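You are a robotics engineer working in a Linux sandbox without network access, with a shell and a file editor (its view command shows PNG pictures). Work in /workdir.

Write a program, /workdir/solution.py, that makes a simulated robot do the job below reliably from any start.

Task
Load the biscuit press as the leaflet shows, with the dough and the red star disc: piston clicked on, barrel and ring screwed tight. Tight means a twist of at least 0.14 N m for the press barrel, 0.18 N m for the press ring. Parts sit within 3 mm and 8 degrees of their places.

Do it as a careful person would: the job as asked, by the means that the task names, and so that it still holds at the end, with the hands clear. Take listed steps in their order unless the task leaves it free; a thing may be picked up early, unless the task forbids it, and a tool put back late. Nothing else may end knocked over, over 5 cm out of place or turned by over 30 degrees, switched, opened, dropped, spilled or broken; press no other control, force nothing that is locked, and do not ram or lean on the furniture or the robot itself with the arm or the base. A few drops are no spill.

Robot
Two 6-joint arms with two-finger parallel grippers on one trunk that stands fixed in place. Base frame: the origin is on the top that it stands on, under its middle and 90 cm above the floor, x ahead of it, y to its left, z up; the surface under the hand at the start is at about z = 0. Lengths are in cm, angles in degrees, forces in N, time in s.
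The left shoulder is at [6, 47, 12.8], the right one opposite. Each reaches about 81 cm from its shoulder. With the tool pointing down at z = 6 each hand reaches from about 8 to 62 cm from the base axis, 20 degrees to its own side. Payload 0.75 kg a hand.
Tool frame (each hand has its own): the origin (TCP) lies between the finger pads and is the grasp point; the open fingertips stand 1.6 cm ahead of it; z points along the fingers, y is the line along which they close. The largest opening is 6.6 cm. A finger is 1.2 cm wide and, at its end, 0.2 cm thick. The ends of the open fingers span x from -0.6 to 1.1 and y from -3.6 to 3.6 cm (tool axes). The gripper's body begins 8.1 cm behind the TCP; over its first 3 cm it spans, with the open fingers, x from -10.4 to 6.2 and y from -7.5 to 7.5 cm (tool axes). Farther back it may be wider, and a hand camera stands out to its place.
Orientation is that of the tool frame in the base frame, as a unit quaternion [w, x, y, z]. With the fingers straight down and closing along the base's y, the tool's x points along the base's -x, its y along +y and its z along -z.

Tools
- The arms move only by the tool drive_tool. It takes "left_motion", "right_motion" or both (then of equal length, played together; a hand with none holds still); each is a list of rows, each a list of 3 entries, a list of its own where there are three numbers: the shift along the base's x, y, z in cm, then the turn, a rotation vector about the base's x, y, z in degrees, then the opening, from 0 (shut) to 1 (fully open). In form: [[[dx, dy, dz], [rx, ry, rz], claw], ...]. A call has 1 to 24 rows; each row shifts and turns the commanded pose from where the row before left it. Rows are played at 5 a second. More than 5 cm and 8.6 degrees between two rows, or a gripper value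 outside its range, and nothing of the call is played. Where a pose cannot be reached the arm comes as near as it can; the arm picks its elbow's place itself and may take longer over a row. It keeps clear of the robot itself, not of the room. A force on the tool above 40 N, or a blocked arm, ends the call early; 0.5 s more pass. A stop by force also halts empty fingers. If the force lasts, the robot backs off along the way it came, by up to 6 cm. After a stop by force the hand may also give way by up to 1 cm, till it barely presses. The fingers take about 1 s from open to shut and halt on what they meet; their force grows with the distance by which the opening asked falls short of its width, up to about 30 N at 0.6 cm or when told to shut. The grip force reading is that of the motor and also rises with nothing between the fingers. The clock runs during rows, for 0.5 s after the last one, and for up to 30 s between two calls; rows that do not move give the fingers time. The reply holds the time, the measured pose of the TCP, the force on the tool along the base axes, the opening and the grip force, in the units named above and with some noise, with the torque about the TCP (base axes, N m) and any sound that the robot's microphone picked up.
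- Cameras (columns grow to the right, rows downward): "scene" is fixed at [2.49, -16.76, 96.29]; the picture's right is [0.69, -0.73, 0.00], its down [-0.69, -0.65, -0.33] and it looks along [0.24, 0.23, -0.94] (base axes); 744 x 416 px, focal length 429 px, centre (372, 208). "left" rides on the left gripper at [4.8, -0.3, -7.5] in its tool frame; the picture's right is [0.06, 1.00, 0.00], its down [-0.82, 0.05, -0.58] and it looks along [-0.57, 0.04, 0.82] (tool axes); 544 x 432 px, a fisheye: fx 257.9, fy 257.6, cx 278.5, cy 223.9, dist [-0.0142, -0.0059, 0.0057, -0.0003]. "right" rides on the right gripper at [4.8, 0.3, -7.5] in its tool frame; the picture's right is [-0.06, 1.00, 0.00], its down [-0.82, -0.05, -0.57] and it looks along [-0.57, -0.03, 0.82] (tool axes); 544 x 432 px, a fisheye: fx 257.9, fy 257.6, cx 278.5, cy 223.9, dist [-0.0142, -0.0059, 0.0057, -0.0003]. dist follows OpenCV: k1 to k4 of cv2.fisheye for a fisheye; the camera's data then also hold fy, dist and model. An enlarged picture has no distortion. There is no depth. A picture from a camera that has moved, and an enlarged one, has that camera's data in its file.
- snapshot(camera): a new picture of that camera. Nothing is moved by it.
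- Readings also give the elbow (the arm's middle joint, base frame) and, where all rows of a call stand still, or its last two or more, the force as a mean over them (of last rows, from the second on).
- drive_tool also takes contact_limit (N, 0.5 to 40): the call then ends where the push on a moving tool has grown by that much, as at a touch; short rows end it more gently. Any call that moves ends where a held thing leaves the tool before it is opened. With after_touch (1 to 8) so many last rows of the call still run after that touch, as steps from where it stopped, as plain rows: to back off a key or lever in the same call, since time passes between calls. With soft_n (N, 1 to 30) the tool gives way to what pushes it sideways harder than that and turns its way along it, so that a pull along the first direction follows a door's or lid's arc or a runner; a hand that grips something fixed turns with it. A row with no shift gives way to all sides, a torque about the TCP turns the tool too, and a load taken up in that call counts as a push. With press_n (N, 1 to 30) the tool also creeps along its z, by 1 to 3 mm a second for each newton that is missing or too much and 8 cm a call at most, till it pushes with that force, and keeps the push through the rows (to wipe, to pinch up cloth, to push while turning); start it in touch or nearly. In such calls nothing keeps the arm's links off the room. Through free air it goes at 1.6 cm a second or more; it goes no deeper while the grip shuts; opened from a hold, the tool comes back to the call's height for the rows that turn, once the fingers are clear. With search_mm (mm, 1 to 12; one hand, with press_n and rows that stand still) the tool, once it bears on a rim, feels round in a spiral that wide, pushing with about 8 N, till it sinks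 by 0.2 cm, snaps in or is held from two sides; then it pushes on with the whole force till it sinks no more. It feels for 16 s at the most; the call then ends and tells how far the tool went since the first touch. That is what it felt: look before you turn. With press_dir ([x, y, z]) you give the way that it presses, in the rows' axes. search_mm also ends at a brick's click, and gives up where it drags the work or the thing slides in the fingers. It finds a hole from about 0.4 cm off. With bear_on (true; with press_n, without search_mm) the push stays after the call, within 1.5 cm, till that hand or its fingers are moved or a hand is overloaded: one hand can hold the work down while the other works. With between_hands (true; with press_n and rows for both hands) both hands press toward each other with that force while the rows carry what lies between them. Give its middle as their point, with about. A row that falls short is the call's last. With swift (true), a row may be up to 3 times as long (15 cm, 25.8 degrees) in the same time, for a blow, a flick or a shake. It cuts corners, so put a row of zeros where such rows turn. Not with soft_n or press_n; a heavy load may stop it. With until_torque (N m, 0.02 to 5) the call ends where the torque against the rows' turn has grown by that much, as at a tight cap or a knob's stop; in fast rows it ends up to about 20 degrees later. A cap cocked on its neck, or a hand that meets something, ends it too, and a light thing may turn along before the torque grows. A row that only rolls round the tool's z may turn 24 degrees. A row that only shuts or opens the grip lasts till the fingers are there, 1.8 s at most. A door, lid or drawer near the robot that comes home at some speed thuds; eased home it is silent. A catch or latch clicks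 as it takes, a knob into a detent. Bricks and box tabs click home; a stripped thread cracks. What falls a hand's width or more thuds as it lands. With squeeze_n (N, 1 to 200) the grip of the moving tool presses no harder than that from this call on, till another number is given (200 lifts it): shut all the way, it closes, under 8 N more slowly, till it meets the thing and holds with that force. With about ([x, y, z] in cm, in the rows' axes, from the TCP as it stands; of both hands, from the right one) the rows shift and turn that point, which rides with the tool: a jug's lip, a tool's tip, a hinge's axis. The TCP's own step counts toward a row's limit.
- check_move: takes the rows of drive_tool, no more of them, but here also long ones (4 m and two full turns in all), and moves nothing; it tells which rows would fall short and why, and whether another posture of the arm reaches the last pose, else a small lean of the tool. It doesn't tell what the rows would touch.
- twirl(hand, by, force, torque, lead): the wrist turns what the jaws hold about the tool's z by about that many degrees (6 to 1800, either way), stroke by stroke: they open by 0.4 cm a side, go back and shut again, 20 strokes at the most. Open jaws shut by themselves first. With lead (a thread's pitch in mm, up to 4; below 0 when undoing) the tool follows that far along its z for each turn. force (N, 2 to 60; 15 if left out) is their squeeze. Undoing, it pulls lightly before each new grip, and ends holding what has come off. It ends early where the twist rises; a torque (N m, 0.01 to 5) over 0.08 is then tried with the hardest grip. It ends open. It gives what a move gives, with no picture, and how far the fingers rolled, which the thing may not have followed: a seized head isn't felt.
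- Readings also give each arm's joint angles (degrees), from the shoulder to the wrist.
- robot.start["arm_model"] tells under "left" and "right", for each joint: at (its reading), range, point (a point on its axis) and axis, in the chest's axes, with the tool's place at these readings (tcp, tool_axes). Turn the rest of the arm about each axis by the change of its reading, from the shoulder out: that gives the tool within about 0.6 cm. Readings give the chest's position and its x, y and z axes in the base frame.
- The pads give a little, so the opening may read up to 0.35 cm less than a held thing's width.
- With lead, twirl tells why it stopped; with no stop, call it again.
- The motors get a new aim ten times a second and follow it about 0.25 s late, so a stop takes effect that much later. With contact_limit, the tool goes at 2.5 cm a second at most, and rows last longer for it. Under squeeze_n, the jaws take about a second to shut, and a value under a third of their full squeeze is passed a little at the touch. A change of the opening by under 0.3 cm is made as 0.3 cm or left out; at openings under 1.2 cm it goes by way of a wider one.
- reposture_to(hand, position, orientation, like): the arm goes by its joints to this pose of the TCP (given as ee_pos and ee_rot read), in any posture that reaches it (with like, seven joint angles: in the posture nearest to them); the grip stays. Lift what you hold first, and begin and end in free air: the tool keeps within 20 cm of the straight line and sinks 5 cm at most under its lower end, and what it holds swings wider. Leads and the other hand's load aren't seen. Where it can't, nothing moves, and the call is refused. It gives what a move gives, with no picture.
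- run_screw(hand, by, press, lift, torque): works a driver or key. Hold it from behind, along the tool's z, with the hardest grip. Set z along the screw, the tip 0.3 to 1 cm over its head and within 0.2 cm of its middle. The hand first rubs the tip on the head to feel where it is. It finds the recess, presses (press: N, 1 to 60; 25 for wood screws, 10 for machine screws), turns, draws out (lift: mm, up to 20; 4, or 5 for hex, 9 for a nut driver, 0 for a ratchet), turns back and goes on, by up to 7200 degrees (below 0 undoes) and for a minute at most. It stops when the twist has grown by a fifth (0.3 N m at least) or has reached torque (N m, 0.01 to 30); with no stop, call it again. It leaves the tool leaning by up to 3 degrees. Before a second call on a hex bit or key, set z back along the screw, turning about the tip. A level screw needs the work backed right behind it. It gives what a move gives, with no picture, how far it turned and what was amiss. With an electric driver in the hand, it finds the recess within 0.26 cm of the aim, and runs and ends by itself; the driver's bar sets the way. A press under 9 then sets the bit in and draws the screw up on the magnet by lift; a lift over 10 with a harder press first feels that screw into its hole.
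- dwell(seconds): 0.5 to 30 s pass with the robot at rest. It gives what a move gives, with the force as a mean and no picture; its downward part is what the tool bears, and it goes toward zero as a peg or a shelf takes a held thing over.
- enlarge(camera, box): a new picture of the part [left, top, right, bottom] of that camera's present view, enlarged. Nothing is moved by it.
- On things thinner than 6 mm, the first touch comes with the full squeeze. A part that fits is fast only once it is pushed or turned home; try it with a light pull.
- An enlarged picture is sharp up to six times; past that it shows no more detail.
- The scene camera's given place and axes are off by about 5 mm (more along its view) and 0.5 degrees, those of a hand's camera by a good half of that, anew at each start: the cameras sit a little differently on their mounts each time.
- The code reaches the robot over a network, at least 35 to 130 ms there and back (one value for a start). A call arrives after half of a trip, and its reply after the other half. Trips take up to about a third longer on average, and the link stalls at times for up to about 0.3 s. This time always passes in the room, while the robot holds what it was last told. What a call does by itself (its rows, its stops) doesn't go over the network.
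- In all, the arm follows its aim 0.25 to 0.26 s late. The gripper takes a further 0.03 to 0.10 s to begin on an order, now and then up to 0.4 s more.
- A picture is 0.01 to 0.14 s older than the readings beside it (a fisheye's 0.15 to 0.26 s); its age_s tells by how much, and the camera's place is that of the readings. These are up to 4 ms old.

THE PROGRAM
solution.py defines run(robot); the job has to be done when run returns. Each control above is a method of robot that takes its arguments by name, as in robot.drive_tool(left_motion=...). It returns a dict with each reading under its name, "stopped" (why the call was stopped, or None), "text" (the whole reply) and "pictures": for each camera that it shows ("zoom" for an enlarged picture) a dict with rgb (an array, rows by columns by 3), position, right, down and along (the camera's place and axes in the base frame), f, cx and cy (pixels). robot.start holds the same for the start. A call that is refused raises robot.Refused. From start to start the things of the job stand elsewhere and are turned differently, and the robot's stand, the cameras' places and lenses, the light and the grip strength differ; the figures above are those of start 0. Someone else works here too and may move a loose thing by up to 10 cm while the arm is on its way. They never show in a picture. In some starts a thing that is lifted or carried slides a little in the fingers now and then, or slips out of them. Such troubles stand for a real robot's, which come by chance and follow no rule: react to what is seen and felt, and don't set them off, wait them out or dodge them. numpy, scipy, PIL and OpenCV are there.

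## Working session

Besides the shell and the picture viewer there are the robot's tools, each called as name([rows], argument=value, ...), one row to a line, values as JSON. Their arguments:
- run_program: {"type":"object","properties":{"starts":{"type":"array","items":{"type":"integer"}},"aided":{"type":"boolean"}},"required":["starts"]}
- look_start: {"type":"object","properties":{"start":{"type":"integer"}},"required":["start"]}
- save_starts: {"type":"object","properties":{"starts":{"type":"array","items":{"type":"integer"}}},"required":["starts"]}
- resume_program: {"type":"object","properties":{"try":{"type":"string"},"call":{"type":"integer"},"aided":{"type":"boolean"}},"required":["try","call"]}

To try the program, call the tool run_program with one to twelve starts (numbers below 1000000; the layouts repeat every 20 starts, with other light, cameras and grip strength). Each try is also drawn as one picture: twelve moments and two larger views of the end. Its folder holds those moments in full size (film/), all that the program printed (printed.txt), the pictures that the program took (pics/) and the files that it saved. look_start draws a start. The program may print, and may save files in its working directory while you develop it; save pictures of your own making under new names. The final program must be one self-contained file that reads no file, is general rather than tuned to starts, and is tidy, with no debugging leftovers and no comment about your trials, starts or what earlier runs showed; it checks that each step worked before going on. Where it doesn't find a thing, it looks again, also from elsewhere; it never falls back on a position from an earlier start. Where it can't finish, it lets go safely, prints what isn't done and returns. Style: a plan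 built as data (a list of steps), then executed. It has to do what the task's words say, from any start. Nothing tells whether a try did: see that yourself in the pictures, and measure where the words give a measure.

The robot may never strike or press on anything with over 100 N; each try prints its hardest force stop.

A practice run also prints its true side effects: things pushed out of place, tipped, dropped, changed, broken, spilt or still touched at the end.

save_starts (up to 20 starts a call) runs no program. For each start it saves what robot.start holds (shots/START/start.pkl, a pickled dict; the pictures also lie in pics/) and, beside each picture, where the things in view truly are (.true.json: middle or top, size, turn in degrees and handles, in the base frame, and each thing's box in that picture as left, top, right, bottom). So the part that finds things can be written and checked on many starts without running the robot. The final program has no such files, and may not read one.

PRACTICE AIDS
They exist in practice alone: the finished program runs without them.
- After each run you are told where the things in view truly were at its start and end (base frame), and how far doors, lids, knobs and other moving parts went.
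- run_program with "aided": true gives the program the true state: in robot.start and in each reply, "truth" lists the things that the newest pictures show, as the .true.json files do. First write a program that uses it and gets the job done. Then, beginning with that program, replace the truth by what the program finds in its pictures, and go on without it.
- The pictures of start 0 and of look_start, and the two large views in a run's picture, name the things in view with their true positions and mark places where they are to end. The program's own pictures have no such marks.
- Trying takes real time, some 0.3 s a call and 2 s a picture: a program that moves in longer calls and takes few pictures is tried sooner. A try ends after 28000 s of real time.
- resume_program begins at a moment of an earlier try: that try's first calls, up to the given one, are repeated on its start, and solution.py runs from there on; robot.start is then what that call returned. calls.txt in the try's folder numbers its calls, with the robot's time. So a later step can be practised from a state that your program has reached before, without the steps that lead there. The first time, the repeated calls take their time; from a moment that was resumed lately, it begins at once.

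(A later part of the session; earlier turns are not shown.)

```bash
cd /workdir && cat src/e_job.py
```

```text
# ----------------------------------------------------------------- the job

# floor: about how high its foot is at first; grip: the fingertips' height on it; width: the opening when it is held;
# squeeze: the grip's force; rest and seat: its foot's height on the press when let go and at the end;
# twist: what counts as tight.
Part = namedtuple("Part", "floor grip width squeeze rest seat twist")
PARTS = {
    "head": Part(0.0, 4.3, 5.3, 200, 0.0, 0.0, None),
    "barrel": Part(0.3, 10.2, 4.9, 200, 6.75, 6.0, 0.14),
    "dough": Part(0.3, 6.6, 3.5, 4.5, 11.9, 9.3, None),
    "disc": Part(1.2, 0.5, 4.8, 200, 17.4, 17.4, None),
    "ring": Part(0.3, 0.95, 5.65, 200, 17.7, 16.9, 0.18),
    "piston": Part(0.3, 0.95, 4.05, 200, 7.7, 7.5, None),
}
PITCH = 0.3
LEANS = (0, 10, 18, 25, 31, 37, 43)
OVER_LOW_THINGS, OVER_TALL_THINGS = 5.0, 15.0
GOOD_MATCH = 0.45
VIEWS = [np.array([x, y, 0.0]) for x, y in [(24, 19), (24, -19), (22, 0), (34, 16), (34, -16), (15, 20), (15, -20),
                                             (33, -1), (26, 32), (26, -32), (14, -1), (39, 28), (39, -28)]]

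Transfer = namedtuple("Transfer", "cost arm yaw lean")


def gripping(place, height, yaw, lean=0.0):
    """The tool's pose for holding a part, with the fingertips' lowest corner at that height on it."""
    slope = np.sin(np.radians(lean))
    pad = np.array([0.9 * slope, 0.0, Fingers.TIP])
    rotation = hand_rotation(yaw, lean)
    tool = Pose(place.p + (height + (Fingers.NEAR - pad[0]) * slope) * UP - rotation @ pad, rotation)
    return tool.turned(swing(UP, place.axis), place.p)


def approach(tool, depth):
    """The way in to a grip that lies at some depth below a part's top: high above, near, and just above."""
    near = tool.raised(depth + 2.5)
    back = max(3.0, (OVER_TALL_THINGS - near.at(Fingers.TIP)[2]) / -near.axis[2])
    return near.shifted(-back * near.axis), near, tool.raised(depth + 1.0)


def carrying(grasp, foot, rotation):
    """The tool's pose, about so turned, that stands the held part upright with its foot at a point."""
    tool = Pose(np.zeros(3), rotation)
    part = tool * grasp
    return tool.turned(swing(part.axis, UP), part.p).shifted(foot - part.p)


def peering(tool):
    """A pose near this one from which the camera sees past the held part to where it goes."""
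    return tool * Pose([-2.5, 0.0, -3.5])


class Cell:
    """The robot, what it knows of the things on the table, and the steps of the job."""

    def __init__(self, robot):
        self.robot, self.readings, self.estimates = robot, robot.start, Estimates()
        self.arms = [Arm(self, "left"), Arm(self, "right")]
        self.known = {}    # how the loose things whose places are known are turned; the head stands for the press
        self.lost = {}     # where to look first for the others
        self.fitted = {}   # the heights of the parts on the press
        self.free_twist = {}
        self.snapped = False

    def drive(self, **orders):
        try:
            self.readings = self.robot.drive_tool(**orders)
        except self.robot.Refused as reason:
            raise Trouble(str(reason))
        self.snapped |= "snap" in self.readings["text"]
        return self.readings["stopped"]

    # what stands where

    def shape(self, name):
        shape = SHAPES[name]
        for part, z in self.fitted.items() if name == "head" else ():
            shape = shape.under(SHAPES[part], z)
        return shape

    def place(self, name):
        return Pose(self.estimates[name], self.known[name])

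    def remember(self, name, pose, spread):
        flat = tilt_of(pose) < 6
        self.known[name] = np.eye(3) if flat else turn(swing(UP, pose.axis))
        middle = self.shape(name).middle
        foot = pose.at(middle) - middle * self.known[name][:, 2]
        if name == "head" and flat:
            self.estimates.reset(name, foot * [1, 1, 0], [spread, spread, 0.02])
        else:
            self.estimates.reset(name, foot, [spread] * 3)

    def lose(self, name):
        self.lost[name] = self.estimates[name]
        del self.known[name]
        return Trouble(f"the {name} is not where it was")

    def on_press(self, z):
        return self.place("head").at(z)

    def things(self, but=()):
        return [(self.shape(name), self.place(name)) for name in self.known if name not in but]

    def clearance(self, arm, tools, but=()):
        """How near the hand and what it holds come to the things, at these poses."""
        body = HAND if arm.held is None else np.vstack([HAND, arm.grasp.outward(self.shape(arm.held).corners)])
        points = np.vstack([tool.outward(body) for tool in tools])
        things = self.things(but) + [(MAST, Pose(np.zeros(3)))]
        return min(shape.distance(place.inward(points)) for shape, place in things)

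    # looking

    def blockers(self, arm, tool, but=()):
        held = [(self.shape(arm.held), tool * arm.grasp)] if arm.held and arm.held not in but else []
        return [(Fingers(arm.opening()), tool)] + held + self.things(but)

    def measure(self, arm, name, shape, guess, reach, tilt):
        """Fits a shape to an enlarged picture of the place where it is thought to be."""
        camera, tool = arm.photograph(guess.outward(shape.corners), reach + 0.5)
        spread = [reach, reach, max(0.3, reach / 2), tilt, tilt, 1]
        fit = find_shape(camera, shape, guess, reach, spread, self.blockers(arm, tool(), but=[name]))
        return fit, camera, tool

    def learn(self, arm, name, fit, camera, tool):
        """Takes from a fit both the thing's place and what is off in the arm."""
        middle, seen = self.shape(name).middle, camera.pose.inverse() * fit.pose

        def misfit():
            pose = tool() * arm.true_mount() * seen
            return np.r_[pose.at(middle) - self.estimates[name] - middle * UP, swing(UP, pose.axis)[:2]]

        noise = fit.covariance[:5, :5] + np.diag([0.015, 0.015, 0.03, 0.15, 0.15]) ** 2
        for _ in range(2):
            if self.estimates.update(misfit, noise, gate=5):
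                self.known[name] = np.eye(3)
                return
            self.estimates.loosen(name, [1.0, 1.0, 0.0 if name == "head" else 0.7])
        self.remember(name, fit.pose, 0.5)

    def sight(self, arm, name, reach):
        """Looks closely at a thing whose place is about known."""
        fit, camera, tool = self.measure(arm, name, self.shape(name), self.place(name), reach, 3)
        if fit.match < GOOD_MATCH:
            raise self.lose(name)
        self.learn(arm, name, fit, camera, tool)

    def sight_top(self, arm):
        """The pose of the press as its top shows it; the top is what the next part has to meet."""
        press = self.shape("head")
        fit = self.measure(arm, "head", press.top(3.2), self.place("head"), 0.5, 0.5)[0]
        if fit.match < GOOD_MATCH:
            raise self.lose("head")
        return Pose(fit.pose.at(press.height) - press.height * UP)

    def sight_on_press(self, arm, name, z):
        """Fits the topmost part of the press. Gives the fit and its foot's height."""
        shape, own = SHAPES[name].top(3.2), "head" if name in self.fitted else name
        fit = self.measure(arm, own, shape, Pose(self.on_press(z)), 0.7, 4)[0]
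        return fit, fit.pose.at(shape.height)[2] - shape.height - self.on_press(0)[2]

    def check_grip(self, arm):
        """Makes sure that the part is held, and sees how it sits in the fingers."""
        if not self.holds(arm):
            raise Trouble(f"the {arm.held} is not held as it should be")
        fit, _, tool = self.measure(arm, arm.held, self.shape(arm.held), arm.pose() * arm.grasp, 0.7, 4)
        if fit.match > GOOD_MATCH:
            arm.grasp = tool().inverse() * fit.pose

    def holds(self, arm):
        return arm.held is not None and abs(arm.opening() - PARTS[arm.held].width) < 0.5

    def missing(self):
        return [name for name in PARTS if name not in self.known and name not in self.fitted]

    def find_all(self):
        """Looks from one place after another till every loose thing is found."""
        views = [self.lost[name] * [1, 1, 0] for name in self.missing() if name in self.lost]
        views += sorted(VIEWS, key=lambda view: length(view - views[0])) if views else VIEWS
        for view in views:
            if self.missing():
                self.survey(view)
        if self.missing():
            raise Trouble(f"the {self.missing()[0]} is not to be seen")

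    def survey(self, view):
        """Seeks the missing things round a point; what seems to be there is checked from another side."""
        arm = min(self.arms, key=lambda arm: length(view - arm.shoulder))
        rotations = [hand_rotation(arm.facing(view), lean) for lean in LEANS]
        poses = [Pose(view, rotation) * Pose([-1.8, 0, -27]) for rotation in rotations]
        pose = next((pose for pose in poses if arm.stretch(pose) < 56 and arm.posture(pose) is not None), None)
        if pose is None:
            return
        aside = 3 * pose.R[:, 1]
        self.travel(arm, pose.shifted(aside))
        camera, tool = arm.photograph()
        survey = Survey(camera, self.blockers(arm, tool()))
        guesses = [(name, camera.pose.inverse() * guess) for name in self.missing()
                   for score, guess in survey.candidates(self.shape(name), self.paints(name), PARTS[name].floor)[:2]
                   if score > 0.4]
        if guesses:
            arm.move(pose.shifted(-aside))
        for name, seen in guesses:
            if name in self.missing():
                self.confirm(arm, name, tool() * arm.true_mount() * seen)

    def paints(self, name):
        return PAINTS[name][:1] if name == "head" and self.fitted else PAINTS[name]

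    def confirm(self, arm, name, guess):
        shape = self.shape(name)
        fit, camera, tool = self.measure(arm, name, shape, guess, 0.8, 3)
        moved = length(fit.pose.at(shape.middle) - guess.at(shape.middle))
        if fit.match > 0.55 and fit.seen > 0.7 and moved < 1.5 and abs(fit.pose.p[2] - PARTS[name].floor) < 2.5:
            self.known[name] = np.eye(3)
            floor = np.r_[fit.pose.p[:2], PARTS[name].floor]
            self.estimates.reset(name, floor, [3.0, 3.0, 0.02 + PARTS[name].floor / 2])
            self.learn(arm, name, fit, camera, tool)

    # getting about

    def travel(self, arm, goal):
        """Goes to a pose by a way that clears the things, once the other arm has made room."""
        for other in self.arms:
            if other is not arm:
                self.park(other)
        self.go(arm, goal)

    def go(self, arm, goal):
        start = arm.pose()
        least = min(start.p[2], goal.p[2])
        if length((goal.p - start.p)[:2]) > 6:
            hanging = start.p[2] - (start * arm.grasp).p[2] + OVER_LOW_THINGS if arm.held else 0.0
            least = max(least, hanging or OVER_TALL_THINGS + Fingers.TIP)
        enough = min(2.5, self.clearance(arm, [goal]) - 0.3)
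        for height in least + 1.5 * np.arange(16):
            first, second = (pose.raised(max(0.0, height - pose.p[2])) for pose in (start, goal))
            if self.clearance(arm, arm.path(first, second, arm.roll())[0]) > enough:
                break
        arm.move(first, second, goal)

    def park(self, arm):
        spot = np.array([24.0, np.sign(arm.shoulder[1]) * 37.0, 26.0])
        if length(arm.pose().p - spot) > 4:
            self.go(arm, Pose(spot, hand_rotation(arm.facing(spot))))

    def upright_arm(self, z):
        """The arm that best reaches the press with its hand upright and its fingertips at that height, or None."""
        tools = {arm: gripping(Pose(self.on_press(z)), 0, arm.facing(self.on_press(z))) for arm in self.arms}
        able = [arm for arm in self.arms if arm.posture(tools[arm]) is not None]
        return min(able, key=lambda arm: arm.stretch(tools[arm]), default=None)

    def plan_transfer(self, name, foot):
        """Chooses the arm, and the hand's yaw and lean, for taking a part and bringing its foot to a point."""
        place, height, options = self.place(name), PARTS[name].grip, []
        beside = [name, "head"] if place.p[2] > 5 else [name]
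        for arm in self.arms:
            for lean in LEANS:
                there = peering(gripping(Pose(foot), height, arm.facing(foot), lean))
                if arm.posture(there) is None:
                    continue
                for aside in range(-150, 151, 15):
                    yaw = arm.facing(place.p) + aside
                    tool = gripping(place, height, yaw, lean)
                    tools = [tool, *approach(tool, self.shape(name).height - height)]
                    strain = sum(max(0.0, arm.stretch(pose) - 55.5) for pose in (there, tools[1]))
                    crowding = max(0.0, 2.2 - self.clearance(arm, tools, but=beside))
                    cost = lean / 10 + abs(aside) / 100 + strain + 3 * crowding + arm.stretch(tool) / 4
                    options.append((Transfer(cost, arm, yaw, lean), tools, crowding))
        for transfer, tools, crowding in sorted(options, key=lambda option: option[0].cost):
            if crowding < 2.0 and all(transfer.arm.posture(tool) is not None for tool in tools[:2]):
                return transfer
        raise Trouble(f"no way to take the {name} and bring it to its place")

    # handling

    def take(self, name, transfer):
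        arm, part = transfer.arm, PARTS[name]
        depth = self.shape(name).height - part.grip

        def tool():
            return gripping(self.place(name), part.grip, transfer.yaw, transfer.lean)

        self.travel(arm, approach(tool(), depth)[0])
        self.sight(arm, name, 1.5)
        arm.move(approach(tool(), depth)[1], speed=1.5)
        arm.descend(approach(tool(), depth)[2], within=0.15)
        self.sight(arm, name, 0.7)
        if arm.descend(tool(), stride=0.4) > 0.45:
            raise Trouble(f"the fingers met something at the {name}")
        arm.ease_off()
        arm.set_opening(0, part.squeeze)
        arm.held, arm.grasp = name, arm.pose().inverse() * self.place(name)
        self.lose(name)
        arm.rise(1.5)
        self.check_grip(arm)

    def let_go(self, arm, clear):
        """Opens the hand and lifts it by that much."""
        arm.ease_off()
        arm.set_opening(arm.WIDEST)
        arm.held = None
        arm.rise(clear)

    def insert(self, arm, lean):
        """Lowers the held part into its place on the press; where it meets a rim, lifts it and tries again."""
        part, mouth = PARTS[arm.held], self.shape("head").height
        rotation = hand_rotation(arm.facing(self.on_press(0)), lean)
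        self.travel(arm, peering(carrying(arm.grasp, self.on_press(mouth), rotation)).raised(1))
        self.sight(arm, "head", 1.5)
        for miss in [np.zeros(3)] * 3 + list(circle(0.12, 0, 4)):
            arm.descend(peering(carrying(arm.grasp, self.on_press(mouth), rotation)).raised(-1), within=0.3)
            self.check_grip(arm)
            press = self.sight_top(arm).shifted(miss)
            arm.descend(carrying(arm.grasp, press.at(mouth + 0.35), rotation), arm.grasp.p, within=0.06)
            short = arm.descend(carrying(arm.grasp, press.at(part.rest), rotation), arm.grasp.p, 0.3, stride=0.35)
            self.estimates.loosen("head", [0.2, 0.2, 0])
            if short < 0.4:
                return
            arm.ease_off()
            arm.rise(mouth - part.rest - short + 1)
            arm.move(peering(carrying(arm.grasp, self.on_press(mouth), rotation)), speed=1)
            self.sight(arm, "head", 0.8)
        raise Trouble(f"the {arm.held} does not go into its place")

    def come_over(self, name, aside):
        """Brings the nearer hand upright over the top of the press. Gives the arm, its yaw and the press's pose."""
        self.find_all()
        top = self.shape("head").height
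        arm = self.upright_arm(top + 2)
        if arm is None:
            raise Trouble("the press is out of reach")
        yaw = arm.facing(self.on_press(0)) + aside
        self.travel(arm, gripping(Pose(self.on_press(top)), 2, yaw))
        self.sight(arm, "head", 1.2)
        arm.descend(gripping(Pose(self.on_press(top)), 0.7, yaw), within=0.15)
        fit, z = self.sight_on_press(arm, name, self.fitted[name])
        if fit.match > GOOD_MATCH:
            self.fitted[name] = float(np.clip(z, PARTS[name].seat, PARTS[name].rest))
        return arm, yaw, self.sight_top(arm)

    def grip_to_turn(self, name):
        arm, yaw, press = self.come_over(name, 158)
        if arm.descend(gripping(press, self.fitted[name] + PARTS[name].grip, yaw), within=0.08, stride=0.4) > 0.45:
            raise Trouble(f"the fingers met something at the {name}")
        arm.set_opening(0)
        self.estimates.loosen("head", [0.5, 0.5, 0])
        if abs(arm.opening() - PARTS[name].width) > 0.3:
            raise Trouble(f"the {name} is not held as it should be")
        return arm, press.p

    def leave_press(self, arm):
        arm.ease_off()
        self.remember("head", Pose(arm.pose().at(1.0)), 0.4)
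        self.let_go(arm, self.on_press(self.shape("head").height)[2] + 0.7 - arm.pose().at(Fingers.TIP)[2])

    # the steps

    def prepare(self, _):
        for arm in sorted(self.arms, key=lambda arm: abs(arm.pose().p[1])):
            self.park(arm)
            if not arm.calibrate_mount():
                raise Trouble(f"the {arm.side} fingers do not show clearly")

    def put_on(self, name):
        self.find_all()
        part = PARTS[name]
        transfer = self.plan_transfer(name, self.on_press(self.shape("head").height))
        self.take(name, transfer)
        self.insert(transfer.arm, transfer.lean)
        self.lost[name] = self.on_press(0)
        self.let_go(transfer.arm, SHAPES[name].height - part.grip + 1.0)
        height = part.rest if part.rest < part.seat + 1 else part.seat
        fit, z = self.sight_on_press(transfer.arm, name, height)
        if fit.match < GOOD_MATCH:
            raise Trouble(f"the {name} is not on the press")
        if z > height + 0.3 or tilt_of(fit.pose) > 5:
            self.remember(name, fit.pose, 0.3)
            raise Trouble(f"the {name} does not sit right")
        self.fitted[name] = height

    def click(self, name):
        arm, yaw, press = self.come_over(name, 0)
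        arm.set_opening(2.4)
        goal = gripping(press, self.shape("head").height, yaw) * Pose([-0.3, 0, 0])
        arm.descend(goal.raised(0.2), within=0.08)
        for _ in range(20):
            if self.snapped or arm.bearing() > 31:
                break
            arm.bear(goal.p, 40)
        self.estimates.loosen("head", [0.5, 0.5, 0])
        arm.ease_off()
        arm.rise(1.0)
        arm.set_opening(arm.WIDEST)
        if not self.snapped:
            raise Trouble(f"the {name} did not click")
        self.fitted[name] = PARTS[name].seat

    def screw(self, name):
        twists = []
        for _ in range(7):
            arm, spot = self.grip_to_turn(name)
            seated, start = False, arm.roll()
            while arm.roll() < 128 and not seated:
                seated = arm.bear(spot, 6, 40, until_torque=0.1)
                twists.append(arm.twist())
                seated |= twists[-1] > np.median(twists) + 0.12
            self.fitted[name] = max(PARTS[name].seat, self.fitted[name] - PITCH * (arm.roll() - start) / 360)
            self.leave_press(arm)
            if seated and self.sight_on_press(arm, name, self.fitted[name])[1] < PARTS[name].seat + 0.2:
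                self.fitted[name], self.free_twist[name] = PARTS[name].seat, float(np.median(twists))
                return
        raise Trouble(f"the {name} does not run down its thread")

    def tighten(self, name):
        arm, spot = self.grip_to_turn(name)
        needed, lowest = self.free_twist[name] + PARTS[name].twist + 0.06, arm.pose().p[2] - 0.6
        twists, force = [0.0] * 3, 10.0
        while np.mean(twists[-3:]) < needed and arm.pose().p[2] > lowest and len(twists) < 40:
            arm.bear(spot, force, 5 if arm.bearing() > 6 else 0)
            twists.append(arm.twist())
            force = min(20.0, force + 0.5)
        self.leave_press(arm)
        if np.mean(twists[-3:]) < needed:
            raise Trouble(f"the {name} is not tight")

    def clear_away(self, _):
        for arm in self.arms:
            self.park(arm)

    def recover(self):
        """After trouble: sets down what is held, and gets the hands open and clear."""
        for arm in self.arms:
            if self.holds(arm):
                foot = self.lost[arm.held]
                self.go(arm, carrying(arm.grasp, foot + 2 * UP, arm.pose().R))
                arm.descend(carrying(arm.grasp, foot - 0.1 * UP, arm.pose().R), arm.grasp.p, 0.2, stride=0.4)
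            elif arm.held:
                self.lost[arm.held] = (arm.pose().p + self.lost[arm.held]) / 2
            if arm.claw < 1 or arm.bearing() > arm.TOUCH:
                self.let_go(arm, 3)


PLAN = [
    (Cell.prepare, "cameras"),
    (Cell.put_on, "piston"),
    (Cell.click, "piston"),
    (Cell.put_on, "barrel"),
    (Cell.screw, "barrel"),
    (Cell.tighten, "barrel"),
    (Cell.put_on, "dough"),
    (Cell.put_on, "disc"),
    (Cell.put_on, "ring"),
    (Cell.screw, "ring"),
    (Cell.tighten, "ring"),
    (Cell.clear_away, "hands"),
]
```

```bash
cd /workdir && cat exp/dbg.py exp/r1.py seg.sh build.sh; ls runs; cat layouts.txt | head -50
```

```text
# ======================= development add-on (not in the final build)
import pickle, time, traceback
np.set_printoptions(precision=2,suppress=True,linewidth=200)
class D: n=0; calls=0; tag=''; cell=None; log=None; stops=None
def note(*a): print(*a); print(*a,file=D.log)
def detail(*a): print(*a,file=D.log)
def overlay(camera,shape,fit,blockers=()):
    im=camera.tones.astype('u1').copy()
    _,px,n,_=shown_edges(camera,shape,fit.pose,blockers,7)
    if len(px):
        o,w=edge_peaks(camera,px,n,4); k=(w*np.exp(-.5*o**2)).max(1)
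        for q,kk in zip(px,k): cv2.circle(im,tuple(np.round(q).astype(int)),1,(0,255,0) if kk>.3 else (255,0,255),-1)
    return im
_find_shape=find_shape
def find_shape(camera,shape,guess,reach,spread,blockers=()):
    fit=_find_shape(camera,shape,guess,reach,spread,blockers); D.n+=1
    who=traceback.extract_stack()[-2].name
    if who=='measure': who=traceback.extract_stack()[-3].name
    cv2.imwrite(f'o{D.n:03d}_{who}.jpg',overlay(camera,shape,fit,blockers)[...,::-1])
    detail(f'   [{D.n}] {who} mid',fit.pose.at(shape.middle),'moved',fit.pose.at(shape.middle)-guess.at(shape.middle),'tilt',np.degrees(fit.pose.axis[:2]),'match %.2f seen %.2f'%(fit.match,fit.seen))
    return fit
class Counter:
    def __init__(s,robot): s.r=robot; s.start=robot.start; s.Refused=robot.Refused
    def __getattr__(s,k):
        def f(**a):
            D.calls+=1; r=getattr(s.r,k)(**a)
            if k=='drive_tool':
                c=D.cell; c.readings=r
                for arm in c.arms:
                    m=a.get(arm.side+'_motion')
                    if m:
                        st=[f.name for f in traceback.extract_stack() if f.name not in('f','drive','play','step','wrapped')]
                        p=arm.pose()
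                        detail(f"      {D.calls} {st[-2]}.{st[-1]} {arm.side[0]} n{len(m)} t{r['time']:.0f}",p.p,'lean',np.degrees(-p.axis[:2]),'roll %.0f N %.1f T %.2f w %.2f g %.0f'%(arm.roll(),arm.bearing(),arm.twist(),arm.opening(),arm.reading('grip_force')),*(['foot',(p*arm.grasp).p] if arm.held else []))
                extra=[l for l in r['text'].split('\n') if not l.startswith(('left','right','chest','time','truth','stops so far'))]
                if extra: (detail if 'torque grew' in extra[0] or 'left the tool' in extra[0] else note)('   TEXT',D.calls,extra)
            return r
        return f
TN={'piston':'press piston','ring':'press ring','barrel':'press barrel','head':'biscuit press head','disc':'star disc','dough':'dough roll'}
def truths(c):
    T={}
    for cam in('scene','left','right'):
        for t in c.robot.snapshot(camera=cam).get('truth',[]): T[t['name']]=t
        if all(n in T for n in TN.values()): break
    return {n:T[t] for n,t in TN.items() if t in T}
def show_truth(c,tag=''):
    if 'truth' in c.robot.start:
        for n,t in truths(c).items(): detail('   TRUTH',tag,n,t['centre'],'yaw',t['yaw'],'tilt',t['tilt'],t['foot_top_z'])
_find_all=Cell.find_all
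def find_all(self):
    miss=self.missing()
    if not miss: return
    try: _find_all(self)
    finally:
        if 'truth' in self.robot.start:
            T=truths(self); line=''
            for n in miss:
                if n in T: line+=f" {n}:"+(' err %.1f'%length(self.place(n).p[:2]-T[n]['centre'][:2]) if n in self.known else ' NOT FOUND')+(f" at {T[n]['centre']} tilt {T[n]['tilt']}" if len(miss)<6 else '')
            note('   find'+line)
Cell.find_all=find_all
_cand=Survey.candidates
def candidates(self,shape,paints,floor):
    r=_cand(self,shape,paints,floor); detail('   candidates',paints[0],[(round(float(s),2),p.p.round(1).tolist()) for s,p in r[:3]]); return r
Survey.candidates=candidates
def wrap_method(cls,name,show=lambda r:r,out=note):
    f=getattr(cls,name)
    def wrapped(self,*a,**k):
        r=f(self,*a,**k); out('  ',name,*[x for x in a if isinstance(x,str)],'->',show(r)); return r
    setattr(cls,name,wrapped)
wrap_method(Cell,'plan_transfer',lambda t:'%s yaw %.0f lean %.0f cost %.1f'%(t.arm.side,t.yaw,t.lean,t.cost),detail)
wrap_method(Cell,'sight_on_press',lambda r:'%.2f match %.2f tilt %.1f'%(r[1],r[0].match,tilt_of(r[0].pose)),detail)
wrap_method(Arm,'descend',lambda z:'%.2f'%z,detail)
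def checkpoint(c,tag):
    def plain(v):
        if isinstance(v,Pose): return ('POSE',v.p,v.R)
        if isinstance(v,dict): return {k:plain(x) for k,x in v.items()}
        return v
    pickle.dump((D.calls,D.n,c.robot.start,plain({k:v for k,v in c.__dict__.items() if k not in('robot','arms','estimates')}),c.estimates.__dict__,[plain({k:a.__dict__[k] for k in('looked_from','claw','held','grasp')}) for a in c.arms]),open(f'ck_{tag}.pkl','wb'))
def restore(robot,path):
    def rich(v):
        if isinstance(v,tuple) and v and v[0]=='POSE': return Pose(v[1],v[2])
        if isinstance(v,dict): return {k:rich(x) for k,x in v.items()}
        return v
    D.calls,D.n,start,state,E,arms=pickle.load(open(path,'rb'))
    r=Counter(robot); r.start=start; c=Cell(r); c.__dict__.update(rich(state)); c.estimates.__dict__.update(E)
    for a,d in zip(c.arms,arms): a.__dict__.update(rich(d))
    return c
RESUME=None
def run(robot):
    D.log=open('detail.txt','w',buffering=1)
    first=0
    if RESUME: c=restore(robot,RESUME[0]); first=RESUME[1]
    else: c=Cell(Counter(robot))
    D.cell=c
    for k,(step,name) in enumerate(PLAN):
        if k<first: continue
        for attempt in range(4):
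            checkpoint(c,f'{k}_{attempt}'); detail(f'STEP {k}_{attempt} {step.__name__} {name} call {D.calls} t {c.readings["time"]}')
            try:
                try:
                    step(c,name); break
                except Trouble as e:
                    note('TROUBLE',step.__name__,name,str(e)[:90],'call',D.calls); show_truth(c)
                    if 'not to be seen' in str(e): return
                    c.recover()
            except Trouble as e: note('RECOVERY FAILED',e); return
        else: note('GAVE UP'); return
        show_truth(c)
    note('DONE',c.readings['time'],D.calls)
#!/bin/bash
# seg.sh rundir from to  : detail lines between two calls
awk -v a=$2 -v b=$3 '{ if ($1 ~ /^[0-9]+$/) n=$1; if (n>=a && n<=b) print }' /workdir/runs/$1/detail.txt | grep -v "TRUTH\|descend ->" | sed 's/  */ /g; s/\[ /[/g; s/ \]/]/g' | cut -c1-${4:-170}
#!/bin/bash
cd /workdir; cat src/[a-e]_*.py "$@" > solution.py; python3 -m py_compile solution.py
002_start15
003_start15
004_start15
005_start0
006_start0
006_start10
006_start17
006_start8
007_start15
008_start15
009_start3
010_start3
011_start3
012_start3
013_start3
014_start3
015_start3
016_start20
016_start21
016_start22
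016_start23
016_start24
016_start25
016_start26
016_start27
016_start28
016_start29
017_start15
017_start3
017_start9
018_start15
018_start19
018_start3
018_start9
--- 0 [34.3, 7.98, 23.23] [29.83, -18.9, 25.99] [  2.49 -16.76  96.29] 429.3 [0.01, 0.01, 12.8]
    bar disc [36.0, -27.8, 1.9] [5.0, 5.0, 1.0] -90.0 0 [1.4, 2.4]
    biscuit press head [22.4, -5.9, 4.4] [9.1, 9.2, 8.7] -99.0 0 [0.0, 8.7]
    biscuit press leaflet [59.2, 11.5, 13.3] [42.0, 19.3, 26.5] -88.0 0 [0.0, 26.5]
    dough roll [32.5, -17.3, 4.3] [4.0, 4.0, 7.8] -34.0 0 [0.4, 8.2]
    flower disc [26.0, -27.8, 1.9] [5.0, 5.0, 1.0] -90.0 0 [1.4, 2.4]
    press barrel [36.1, 19.9, 6.4] [5.0, 5.0, 12.0] -89.0 0 [0.4, 12.4]
    press disc tray [31.0, -23.0, 0.7] [19.0, 20.0, 1.4] -90.0 0 [0.0, 1.4]
    press parts tray [31.1, 19.8, 0.6] [19.0, 20.0, 1.2] -89.0 0 [0.0, 1.2]
    press piston [24.5, 14.5, 1.3] [4.2, 4.2, 1.8] 100.0 0 [0.4, 2.2]
    press ring [27.5, 23.1, 1.3] [5.8, 5.8, 1.8] -107.0 0 [0.4, 2.2]
    star disc [26.0, -18.2, 1.9] [5.0, 5.0, 1.0] -90.0 0 [1.4, 2.4]
--- 1 [32.72, 13.14, 23.31] [32.95, -12.47, 23.28] [-9.03 18.03 95.37] 571.5 [-0.02, 0.02, 12.81]
    bar disc [26.0, -27.8, 1.9] [5.0, 5.0, 1.0] -90.0 0 [1.4, 2.4]
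    biscuit press head [13.9, -2.2, 4.4] [9.1, 9.2, 8.7] -75.0 0 [0.0, 8.7]
    biscuit press leaflet [50.1, 8.5, 13.3] [42.0, 19.3, 26.5] -92.0 0 [0.0, 26.5]
    chopping board [55.0, -37.0, 0.7] [38.0, 25.0, 1.3] 90.0 0 [0.0, 1.3]
    dough roll [22.3, -18.2, 4.3] [4.0, 4.0, 7.8] 18.0 0 [0.4, 8.2]
    flower disc [16.0, -27.8, 1.9] [5.0, 5.0, 1.0] -90.0 0 [1.4, 2.4]
    press barrel [28.1, 21.6, 6.4] [5.0, 5.0, 12.0] -102.0 0 [0.4, 12.4]
    press disc tray [21.0, -23.0, 0.7] [19.0, 20.0, 1.4] -90.0 0 [0.0, 1.4]
    press parts tray [23.2, 22.6, 0.6] [19.0, 20.0, 1.2] -102.0 0 [0.0, 1.2]
    press piston [20.2, 16.2, 1.3] [4.2, 4.2, 1.8] 17.0 0 [0.4, 2.2]
    press ring [17.7, 25.0, 1.3] [5.8, 5.8, 1.8] -170.0 0 [0.4, 2.2]
    star disc [16.0, -18.2, 1.9] [5.0, 5.0, 1.0] -90.0 0 [1.4, 2.4]
--- 2 [28.62, 3.22, 26.05] [34.52, -23.46, 23.39] [-12.06   8.43  93.9 ] 571.5 [-0.01, 0.0, 12.8]
    bar disc [26.0, -32.8, 1.9] [5.0, 5.0, 1.0] -90.0 0 [1.4, 2.4]
    biscuit press head [18.0, -5.0, 4.4] [9.1, 9.2, 8.7] 51.0 0 [0.0, 8.7]
    biscuit press leaflet [50.3, 5.8, 13.3] [42.0, 19.3, 26.5] -80.0 0 [0.0, 26.5]
    chopping board [55.0, -42.0, 0.7] [38.0, 25.0, 1.3] 90.0 0 [0.0, 1.3]
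    dough roll [24.3, -25.7, 4.3] [4.0, 4.0, 7.8] -4.0 0 [0.4, 8.2]
    flower disc [16.0, -32.8, 1.9] [5.0, 5.0, 1.0] -90.0 0 [1.4, 2.4]
    press barrel [27.3, 17.2, 6.4] [5.0, 5.0, 12.0] -70.0 0 [0.4, 12.4]
    press disc tray [21.0, -28.0, 0.7] [19.0, 20.0, 1.4] -90.0 0 [0.0, 1.4]
    press parts tray [22.6, 15.5, 0.6] [19.0, 20.0, 1.2] -70.0 0 [0.0, 1.2]
    press piston [20.2, 11.9, 1.3] [4.2, 4.2, 1.8] 11.0 0 [0.4, 2.2]
    press ring [16.4, 18.1, 1.3] [5.8, 5.8, 1.8] -70.0 0 [0.4, 2.2]
    star disc [16.0, -23.2, 1.9] [5.0, 5.0, 1.0] -90.0 0 [1.4, 2.4]
--- 3 [34.1, 24.17, 27.22] [28.12, -6.59, 27.91] [  6.4  -18.74  94.66] 440.4 [-0.0, 0.0, 12.8]
    bar disc [31.0, -22.8, 1.9] [5.0, 5.0, 1.0] -90.0 0 [1.4, 2.4]
    biscuit press head [18.4, 0.6, 4.4] [9.1, 9.2, 8.7] 19.0 0 [0.0, 8.7]
    biscuit press leaflet [60.3, 11.2, 13.3] [42.0, 19.3, 26.5] -89.0 0 [0.0, 26.5]
    dough roll [29.5, -13.9, 4.3] [4.0, 4.0, 7.8] -43.0 0 [0.4, 8.2]
    flower disc [21.0, -22.8, 1.9] [5.0, 5.0, 1.0] -90.0 0 [1.4, 2.4]
    press barrel [30.8, 24.8, 6.4] [5.0, 5.0, 12.0] -82.0 0 [0.4, 12.4]
    press disc tray [26.0, -18.0, 0.7] [19.0, 20.0, 1.4] -90.0 0 [0.0, 1.4]
    press parts tray [25.9, 24.1, 0.6] [19.0, 20.0, 1.2] -82.0 0 [0.0, 1.2]
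    press piston [25.0, 18.0, 1.3] [4.2, 4.2, 1.8] 3.0 0 [0.4, 2.2]
    press ring [18.6, 29.4, 1.3] [5.8, 5.8, 1.8] -65.0 0 [0.4, 2.2]
    star disc [21.0, -13.2, 1.9] [5.0, 5.0, 1.0] -90.0 0 [1.4, 2.4]
```

```bash
cd /workdir && for s in 3 9 15 19; do echo "== $s"; cat runs/018_start$s/printed.txt | head -20; grep -n "^STEP" runs/018_start$s/detail.txt | tr '\n' ';' | sed 's/STEP //g'; echo; done; grep "TRUTH.*head" runs/018_start*/detail.txt | cut -c1-110
```

```text
== 3
   find head: err 0.6 barrel: err 0.5 dough: err 0.8 disc: err 1.9 ring: err 0.4 piston: err 0.5
   TEXT 100 ['heard: snap']
DONE 806.7 722
1:0_0 prepare cameras call 0 t 0.0;12:1_0 put_on piston call 5 t 6.5;100:2_0 click piston call 77 t 87.1;145:3_0 put_on barrel call 115 t 119.1;219:4_0 screw barrel call 176 t 174.9;381:5_0 tighten barrel call 319 t 363.7;433:6_0 put_on dough call 362 t 408.8;521:7_0 put_on disc call 437 t 480.4;619:8_0 put_on ring call 519 t 553.3;678:9_0 screw ring call 565 t 601.8;815:10_0 tighten ring call 682 t 765.0;862:11_0 clear_away hands call 720 t 802.3;
== 9
   find head: err 0.7 barrel: err 0.5 dough: err 0.7 disc: err 0.7 ring: err 0.3 piston: err 0.4
   TEXT 91 ['heard: snap']
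TROUBLE put_on dough stopped in row 1 (right hand): the held thing left the tool; the commanded pose is now the call 398
   find dough: NOT FOUND at [30.8, 4.7, 20.1] tilt 56
TROUBLE put_on dough the dough is not to be seen call 451
1:0_0 prepare cameras call 0 t 0.0;12:1_0 put_on piston call 5 t 7.0;98:2_0 click piston call 72 t 81.5;140:3_0 put_on barrel call 104 t 112.8;211:4_0 screw barrel call 162 t 170.9;371:5_0 tighten barrel call 303 t 371.1;421:6_0 put_on dough call 344 t 420.0;498:6_1 put_on dough call 408 t 491.7;
== 15
   find head: err 0.4 barrel: err 0.7 dough: err 0.2 disc: err 0.2 ring: err 0.3 piston: err 0.3
   TEXT 108 ['heard: snap']
DONE 743.9 643
1:0_0 prepare cameras call 0 t 0.0;12:1_0 put_on piston call 5 t 6.6;112:2_0 click piston call 85 t 90.1;158:3_0 put_on barrel call 121 t 127.8;232:4_0 screw barrel call 182 t 186.9;359:5_0 tighten barrel call 293 t 337.8;409:6_0 put_on dough call 334 t 382.4;488:7_0 put_on disc call 400 t 448.1;549:8_0 put_on ring call 448 t 493.9;614:9_0 screw ring call 500 t 549.6;748:10_0 tighten ring call 614 t 712.9;783:11_0 clear_away hands call 640 t 735.0;
== 19
   find head: err 1.1 barrel: err 1.5 dough: err 0.5 disc: err 1.0 ring: err 1.6 piston: err 0.2
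TROUBLE put_on piston the piston is not where it was call 39
   find piston: err 0.5 at [26.9, 23.8, 1.3] tilt 0
   TEXT 118 ['heard: snap']
TROUBLE tighten barrel the barrel is not tight call 347
DONE 827.4 723
1:0_0 prepare cameras call 0 t 0.0;12:1_0 put_on piston call 5 t 6.6;66:1_1 put_on piston call 40 t 50.0;136:2_0 click piston call 97 t 107.9;179:3_0 put_on barrel call 130 t 137.4;247:4_0 screw barrel call 185 t 191.4;378:5_0 tighten barrel call 300 t 344.2;436:5_1 tighten barrel call 348 t 397.2;486:6_0 put_on dough call 389 t 434.2;577:7_0 put_on disc call 467 t 516.2;646:8_0 put_on ring call 523 t 573.3;704:9_0 screw ring call 568 t 623.8;844:10_0 tighten ring call 688 t 792.8;886:11_0 clear_away hands call 721 t 822.1;
runs/018_start15/detail.txt:   TRUTH  head [30.5, -8.6, 4.4] yaw 70.0 tilt 0 [0.0, 8.7]
runs/018_start15/detail.txt:   TRUTH  head [30.5, -8.6, 4.4] yaw 70.0 tilt 0 [0.0, 8.7]
runs/018_start15/detail.txt:   TRUTH  head [30.4, -8.6, 4.4] yaw 70.0 tilt 0 [0.0, 8.7]
runs/018_start15/detail.txt:   TRUTH  head [30.4, -8.6, 4.4] yaw 70.0 tilt 0 [0.0, 8.7]
runs/018_start15/detail.txt:   TRUTH  head [30.9, -8.9, 4.4] yaw 53.0 tilt 0 [0.0, 8.7]
runs/018_start15/detail.txt:   TRUTH  head [30.9, -8.9, 4.4] yaw 37.0 tilt 0 [0.0, 8.7]
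runs/018_start15/detail.txt:   TRUTH  head [31.0, -8.9, 4.4] yaw 37.0 tilt 0 [0.0, 8.7]
runs/018_start15/detail.txt:   TRUTH  head [31.0, -8.9, 4.4] yaw 37.0 tilt 0 [0.0, 8.7]
runs/018_start15/detail.txt:   TRUTH  head [30.9, -8.9, 4.4] yaw 37.0 tilt 0 [0.0, 8.7]
runs/018_start15/detail.txt:   TRUTH  head [31.1, -8.6, 4.4] yaw -9.0 tilt 0 [0.0, 8.7]
runs/018_start15/detail.txt:   TRUTH  head [31.1, -8.6, 4.4] yaw -16.0 tilt 0 [0.0, 8.7]
runs/018_start15/detail.txt:   TRUTH  head [31.1, -8.6, 4.4] yaw -16.0 tilt 0 [0.0, 8.7]
runs/018_start19/detail.txt:   TRUTH  head [24.6, 8.3, 4.4] yaw -124.0 tilt 0 [0.0, 8.7]
runs/018_start19/detail.txt:   TRUTH  head [24.6, 8.3, 4.4] yaw -124.0 tilt 0 [0.0, 8.7]
runs/018_start19/detail.txt:   TRUTH  head [24.5, 8.4, 4.4] yaw -124.0 tilt 0 [0.0, 8.7]
runs/018_start19/detail.txt:   TRUTH  head [24.3, 8.7, 4.4] yaw -124.0 tilt 0 [0.0, 8.7]
runs/018_start19/detail.txt:   TRUTH  head [24.3, 8.7, 4.4] yaw -124.0 tilt 0 [0.0, 8.7]
runs/018_start19/detail.txt:   TRUTH  head [24.7, 9.2, 4.4] yaw -148.0 tilt 0 [0.0, 8.7]
runs/018_start19/detail.txt:   TRUTH  head [24.2, 9.1, 4.4] yaw -160.0 tilt 0 [0.0, 8.7]
runs/018_start19/detail.txt:   TRUTH  head [24.0, 9.1, 4.4] yaw -177.0 tilt 0 [0.0, 8.7]
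runs/018_start19/detail.txt:   TRUTH  head [24.0, 9.2, 4.4] yaw -177.0 tilt 0 [0.0, 8.7]
runs/018_start19/detail.txt:   TRUTH  head [24.0, 9.2, 4.4] yaw -177.0 tilt 0 [0.0, 8.7]
runs/018_start19/detail.txt:   TRUTH  head [24.0, 9.1, 4.4] yaw -178.0 tilt 0 [0.0, 8.7]
runs/018_start19/detail.txt:   TRUTH  head [25.3, 10.7, 4.4] yaw 111.0 tilt 0 [0.0, 8.7]
runs/018_start19/detail.txt:   TRUTH  head [25.0, 10.6, 4.4] yaw 87.0 tilt 0 [0.0, 8.7]
runs/018_start19/detail.txt:   TRUTH  head [25.0, 10.6, 4.4] yaw 87.0 tilt 0 [0.0, 8.7]
runs/018_start3/detail.txt:   TRUTH  head [18.4, 0.6, 4.4] yaw 19.0 tilt 0 [0.0, 8.7]
runs/018_start3/detail.txt:   TRUTH  head [18.3, 0.5, 4.4] yaw 19.0 tilt 0 [0.0, 8.7]
runs/018_start3/detail.txt:   TRUTH  head [18.3, 0.5, 4.4] yaw 19.0 tilt 0 [0.0, 8.7]
runs/018_start3/detail.txt:   TRUTH  head [18.3, 0.5, 4.4] yaw 19.0 tilt 0 [0.0, 8.7]
runs/018_start3/detail.txt:   TRUTH  head [19.8, 1.0, 4.4] yaw 79.0 tilt 0 [0.0, 8.7]
runs/018_start3/detail.txt:   TRUTH  head [19.5, 1.0, 4.4] yaw 62.0 tilt 0 [0.0, 8.7]
runs/018_start3/detail.txt:   TRUTH  head [19.5, 1.0, 4.4] yaw 62.0 tilt 0 [0.0, 8.7]
runs/018_start3/detail.txt:   TRUTH  head [19.5, 1.0, 4.4] yaw 62.0 tilt 0 [0.0, 8.7]
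runs/018_start3/detail.txt:   TRUTH  head [19.4, 1.0, 4.4] yaw 61.0 tilt 0 [0.0, 8.7]
runs/018_start3/detail.txt:   TRUTH  head [19.7, 1.7, 4.4] yaw 6.0 tilt 0 [0.0, 8.7]
runs/018_start3/detail.txt:   TRUTH  head [19.7, 1.8, 4.4] yaw -28.0 tilt 0 [0.0, 8.7]
runs/018_start3/detail.txt:   TRUTH  head [19.7, 1.8, 4.4] yaw -28.0 tilt 0 [0.0, 8.7]
runs/018_start9/detail.txt:   TRUTH  head [27.3, 1.3, 4.4] yaw 129.0 tilt 0 [0.0, 8.7]
runs/018_start9/detail.txt:   TRUTH  head [27.3, 1.2, 4.4] yaw 129.0 tilt 0 [0.0, 8.7]
runs/018_start9/detail.txt:   TRUTH  head [27.1, 1.5, 4.4] yaw 129.0 tilt 0 [0.0, 8.7]
runs/018_start9/detail.txt:   TRUTH  head [27.2, 1.5, 4.4] yaw 129.0 tilt 0 [0.0, 8.7]
runs/018_start9/detail.txt:   TRUTH  head [30.1, 3.2, 4.4] yaw 152.0 tilt 0 [0.0, 8.7]
runs/018_start9/detail.txt:   TRUTH  head [30.0, 3.1, 4.4] yaw 132.0 tilt 0 [0.0, 8.7]
runs/018_start9/detail.txt:   TRUTH  head [30.0, 3.1, 4.4] yaw 132.0 tilt 0 [0.0, 8.7]
runs/018_start9/detail.txt:   TRUTH  head [30.0, 3.1, 4.4] yaw 132.0 tilt 0 [0.0, 8.7]
```

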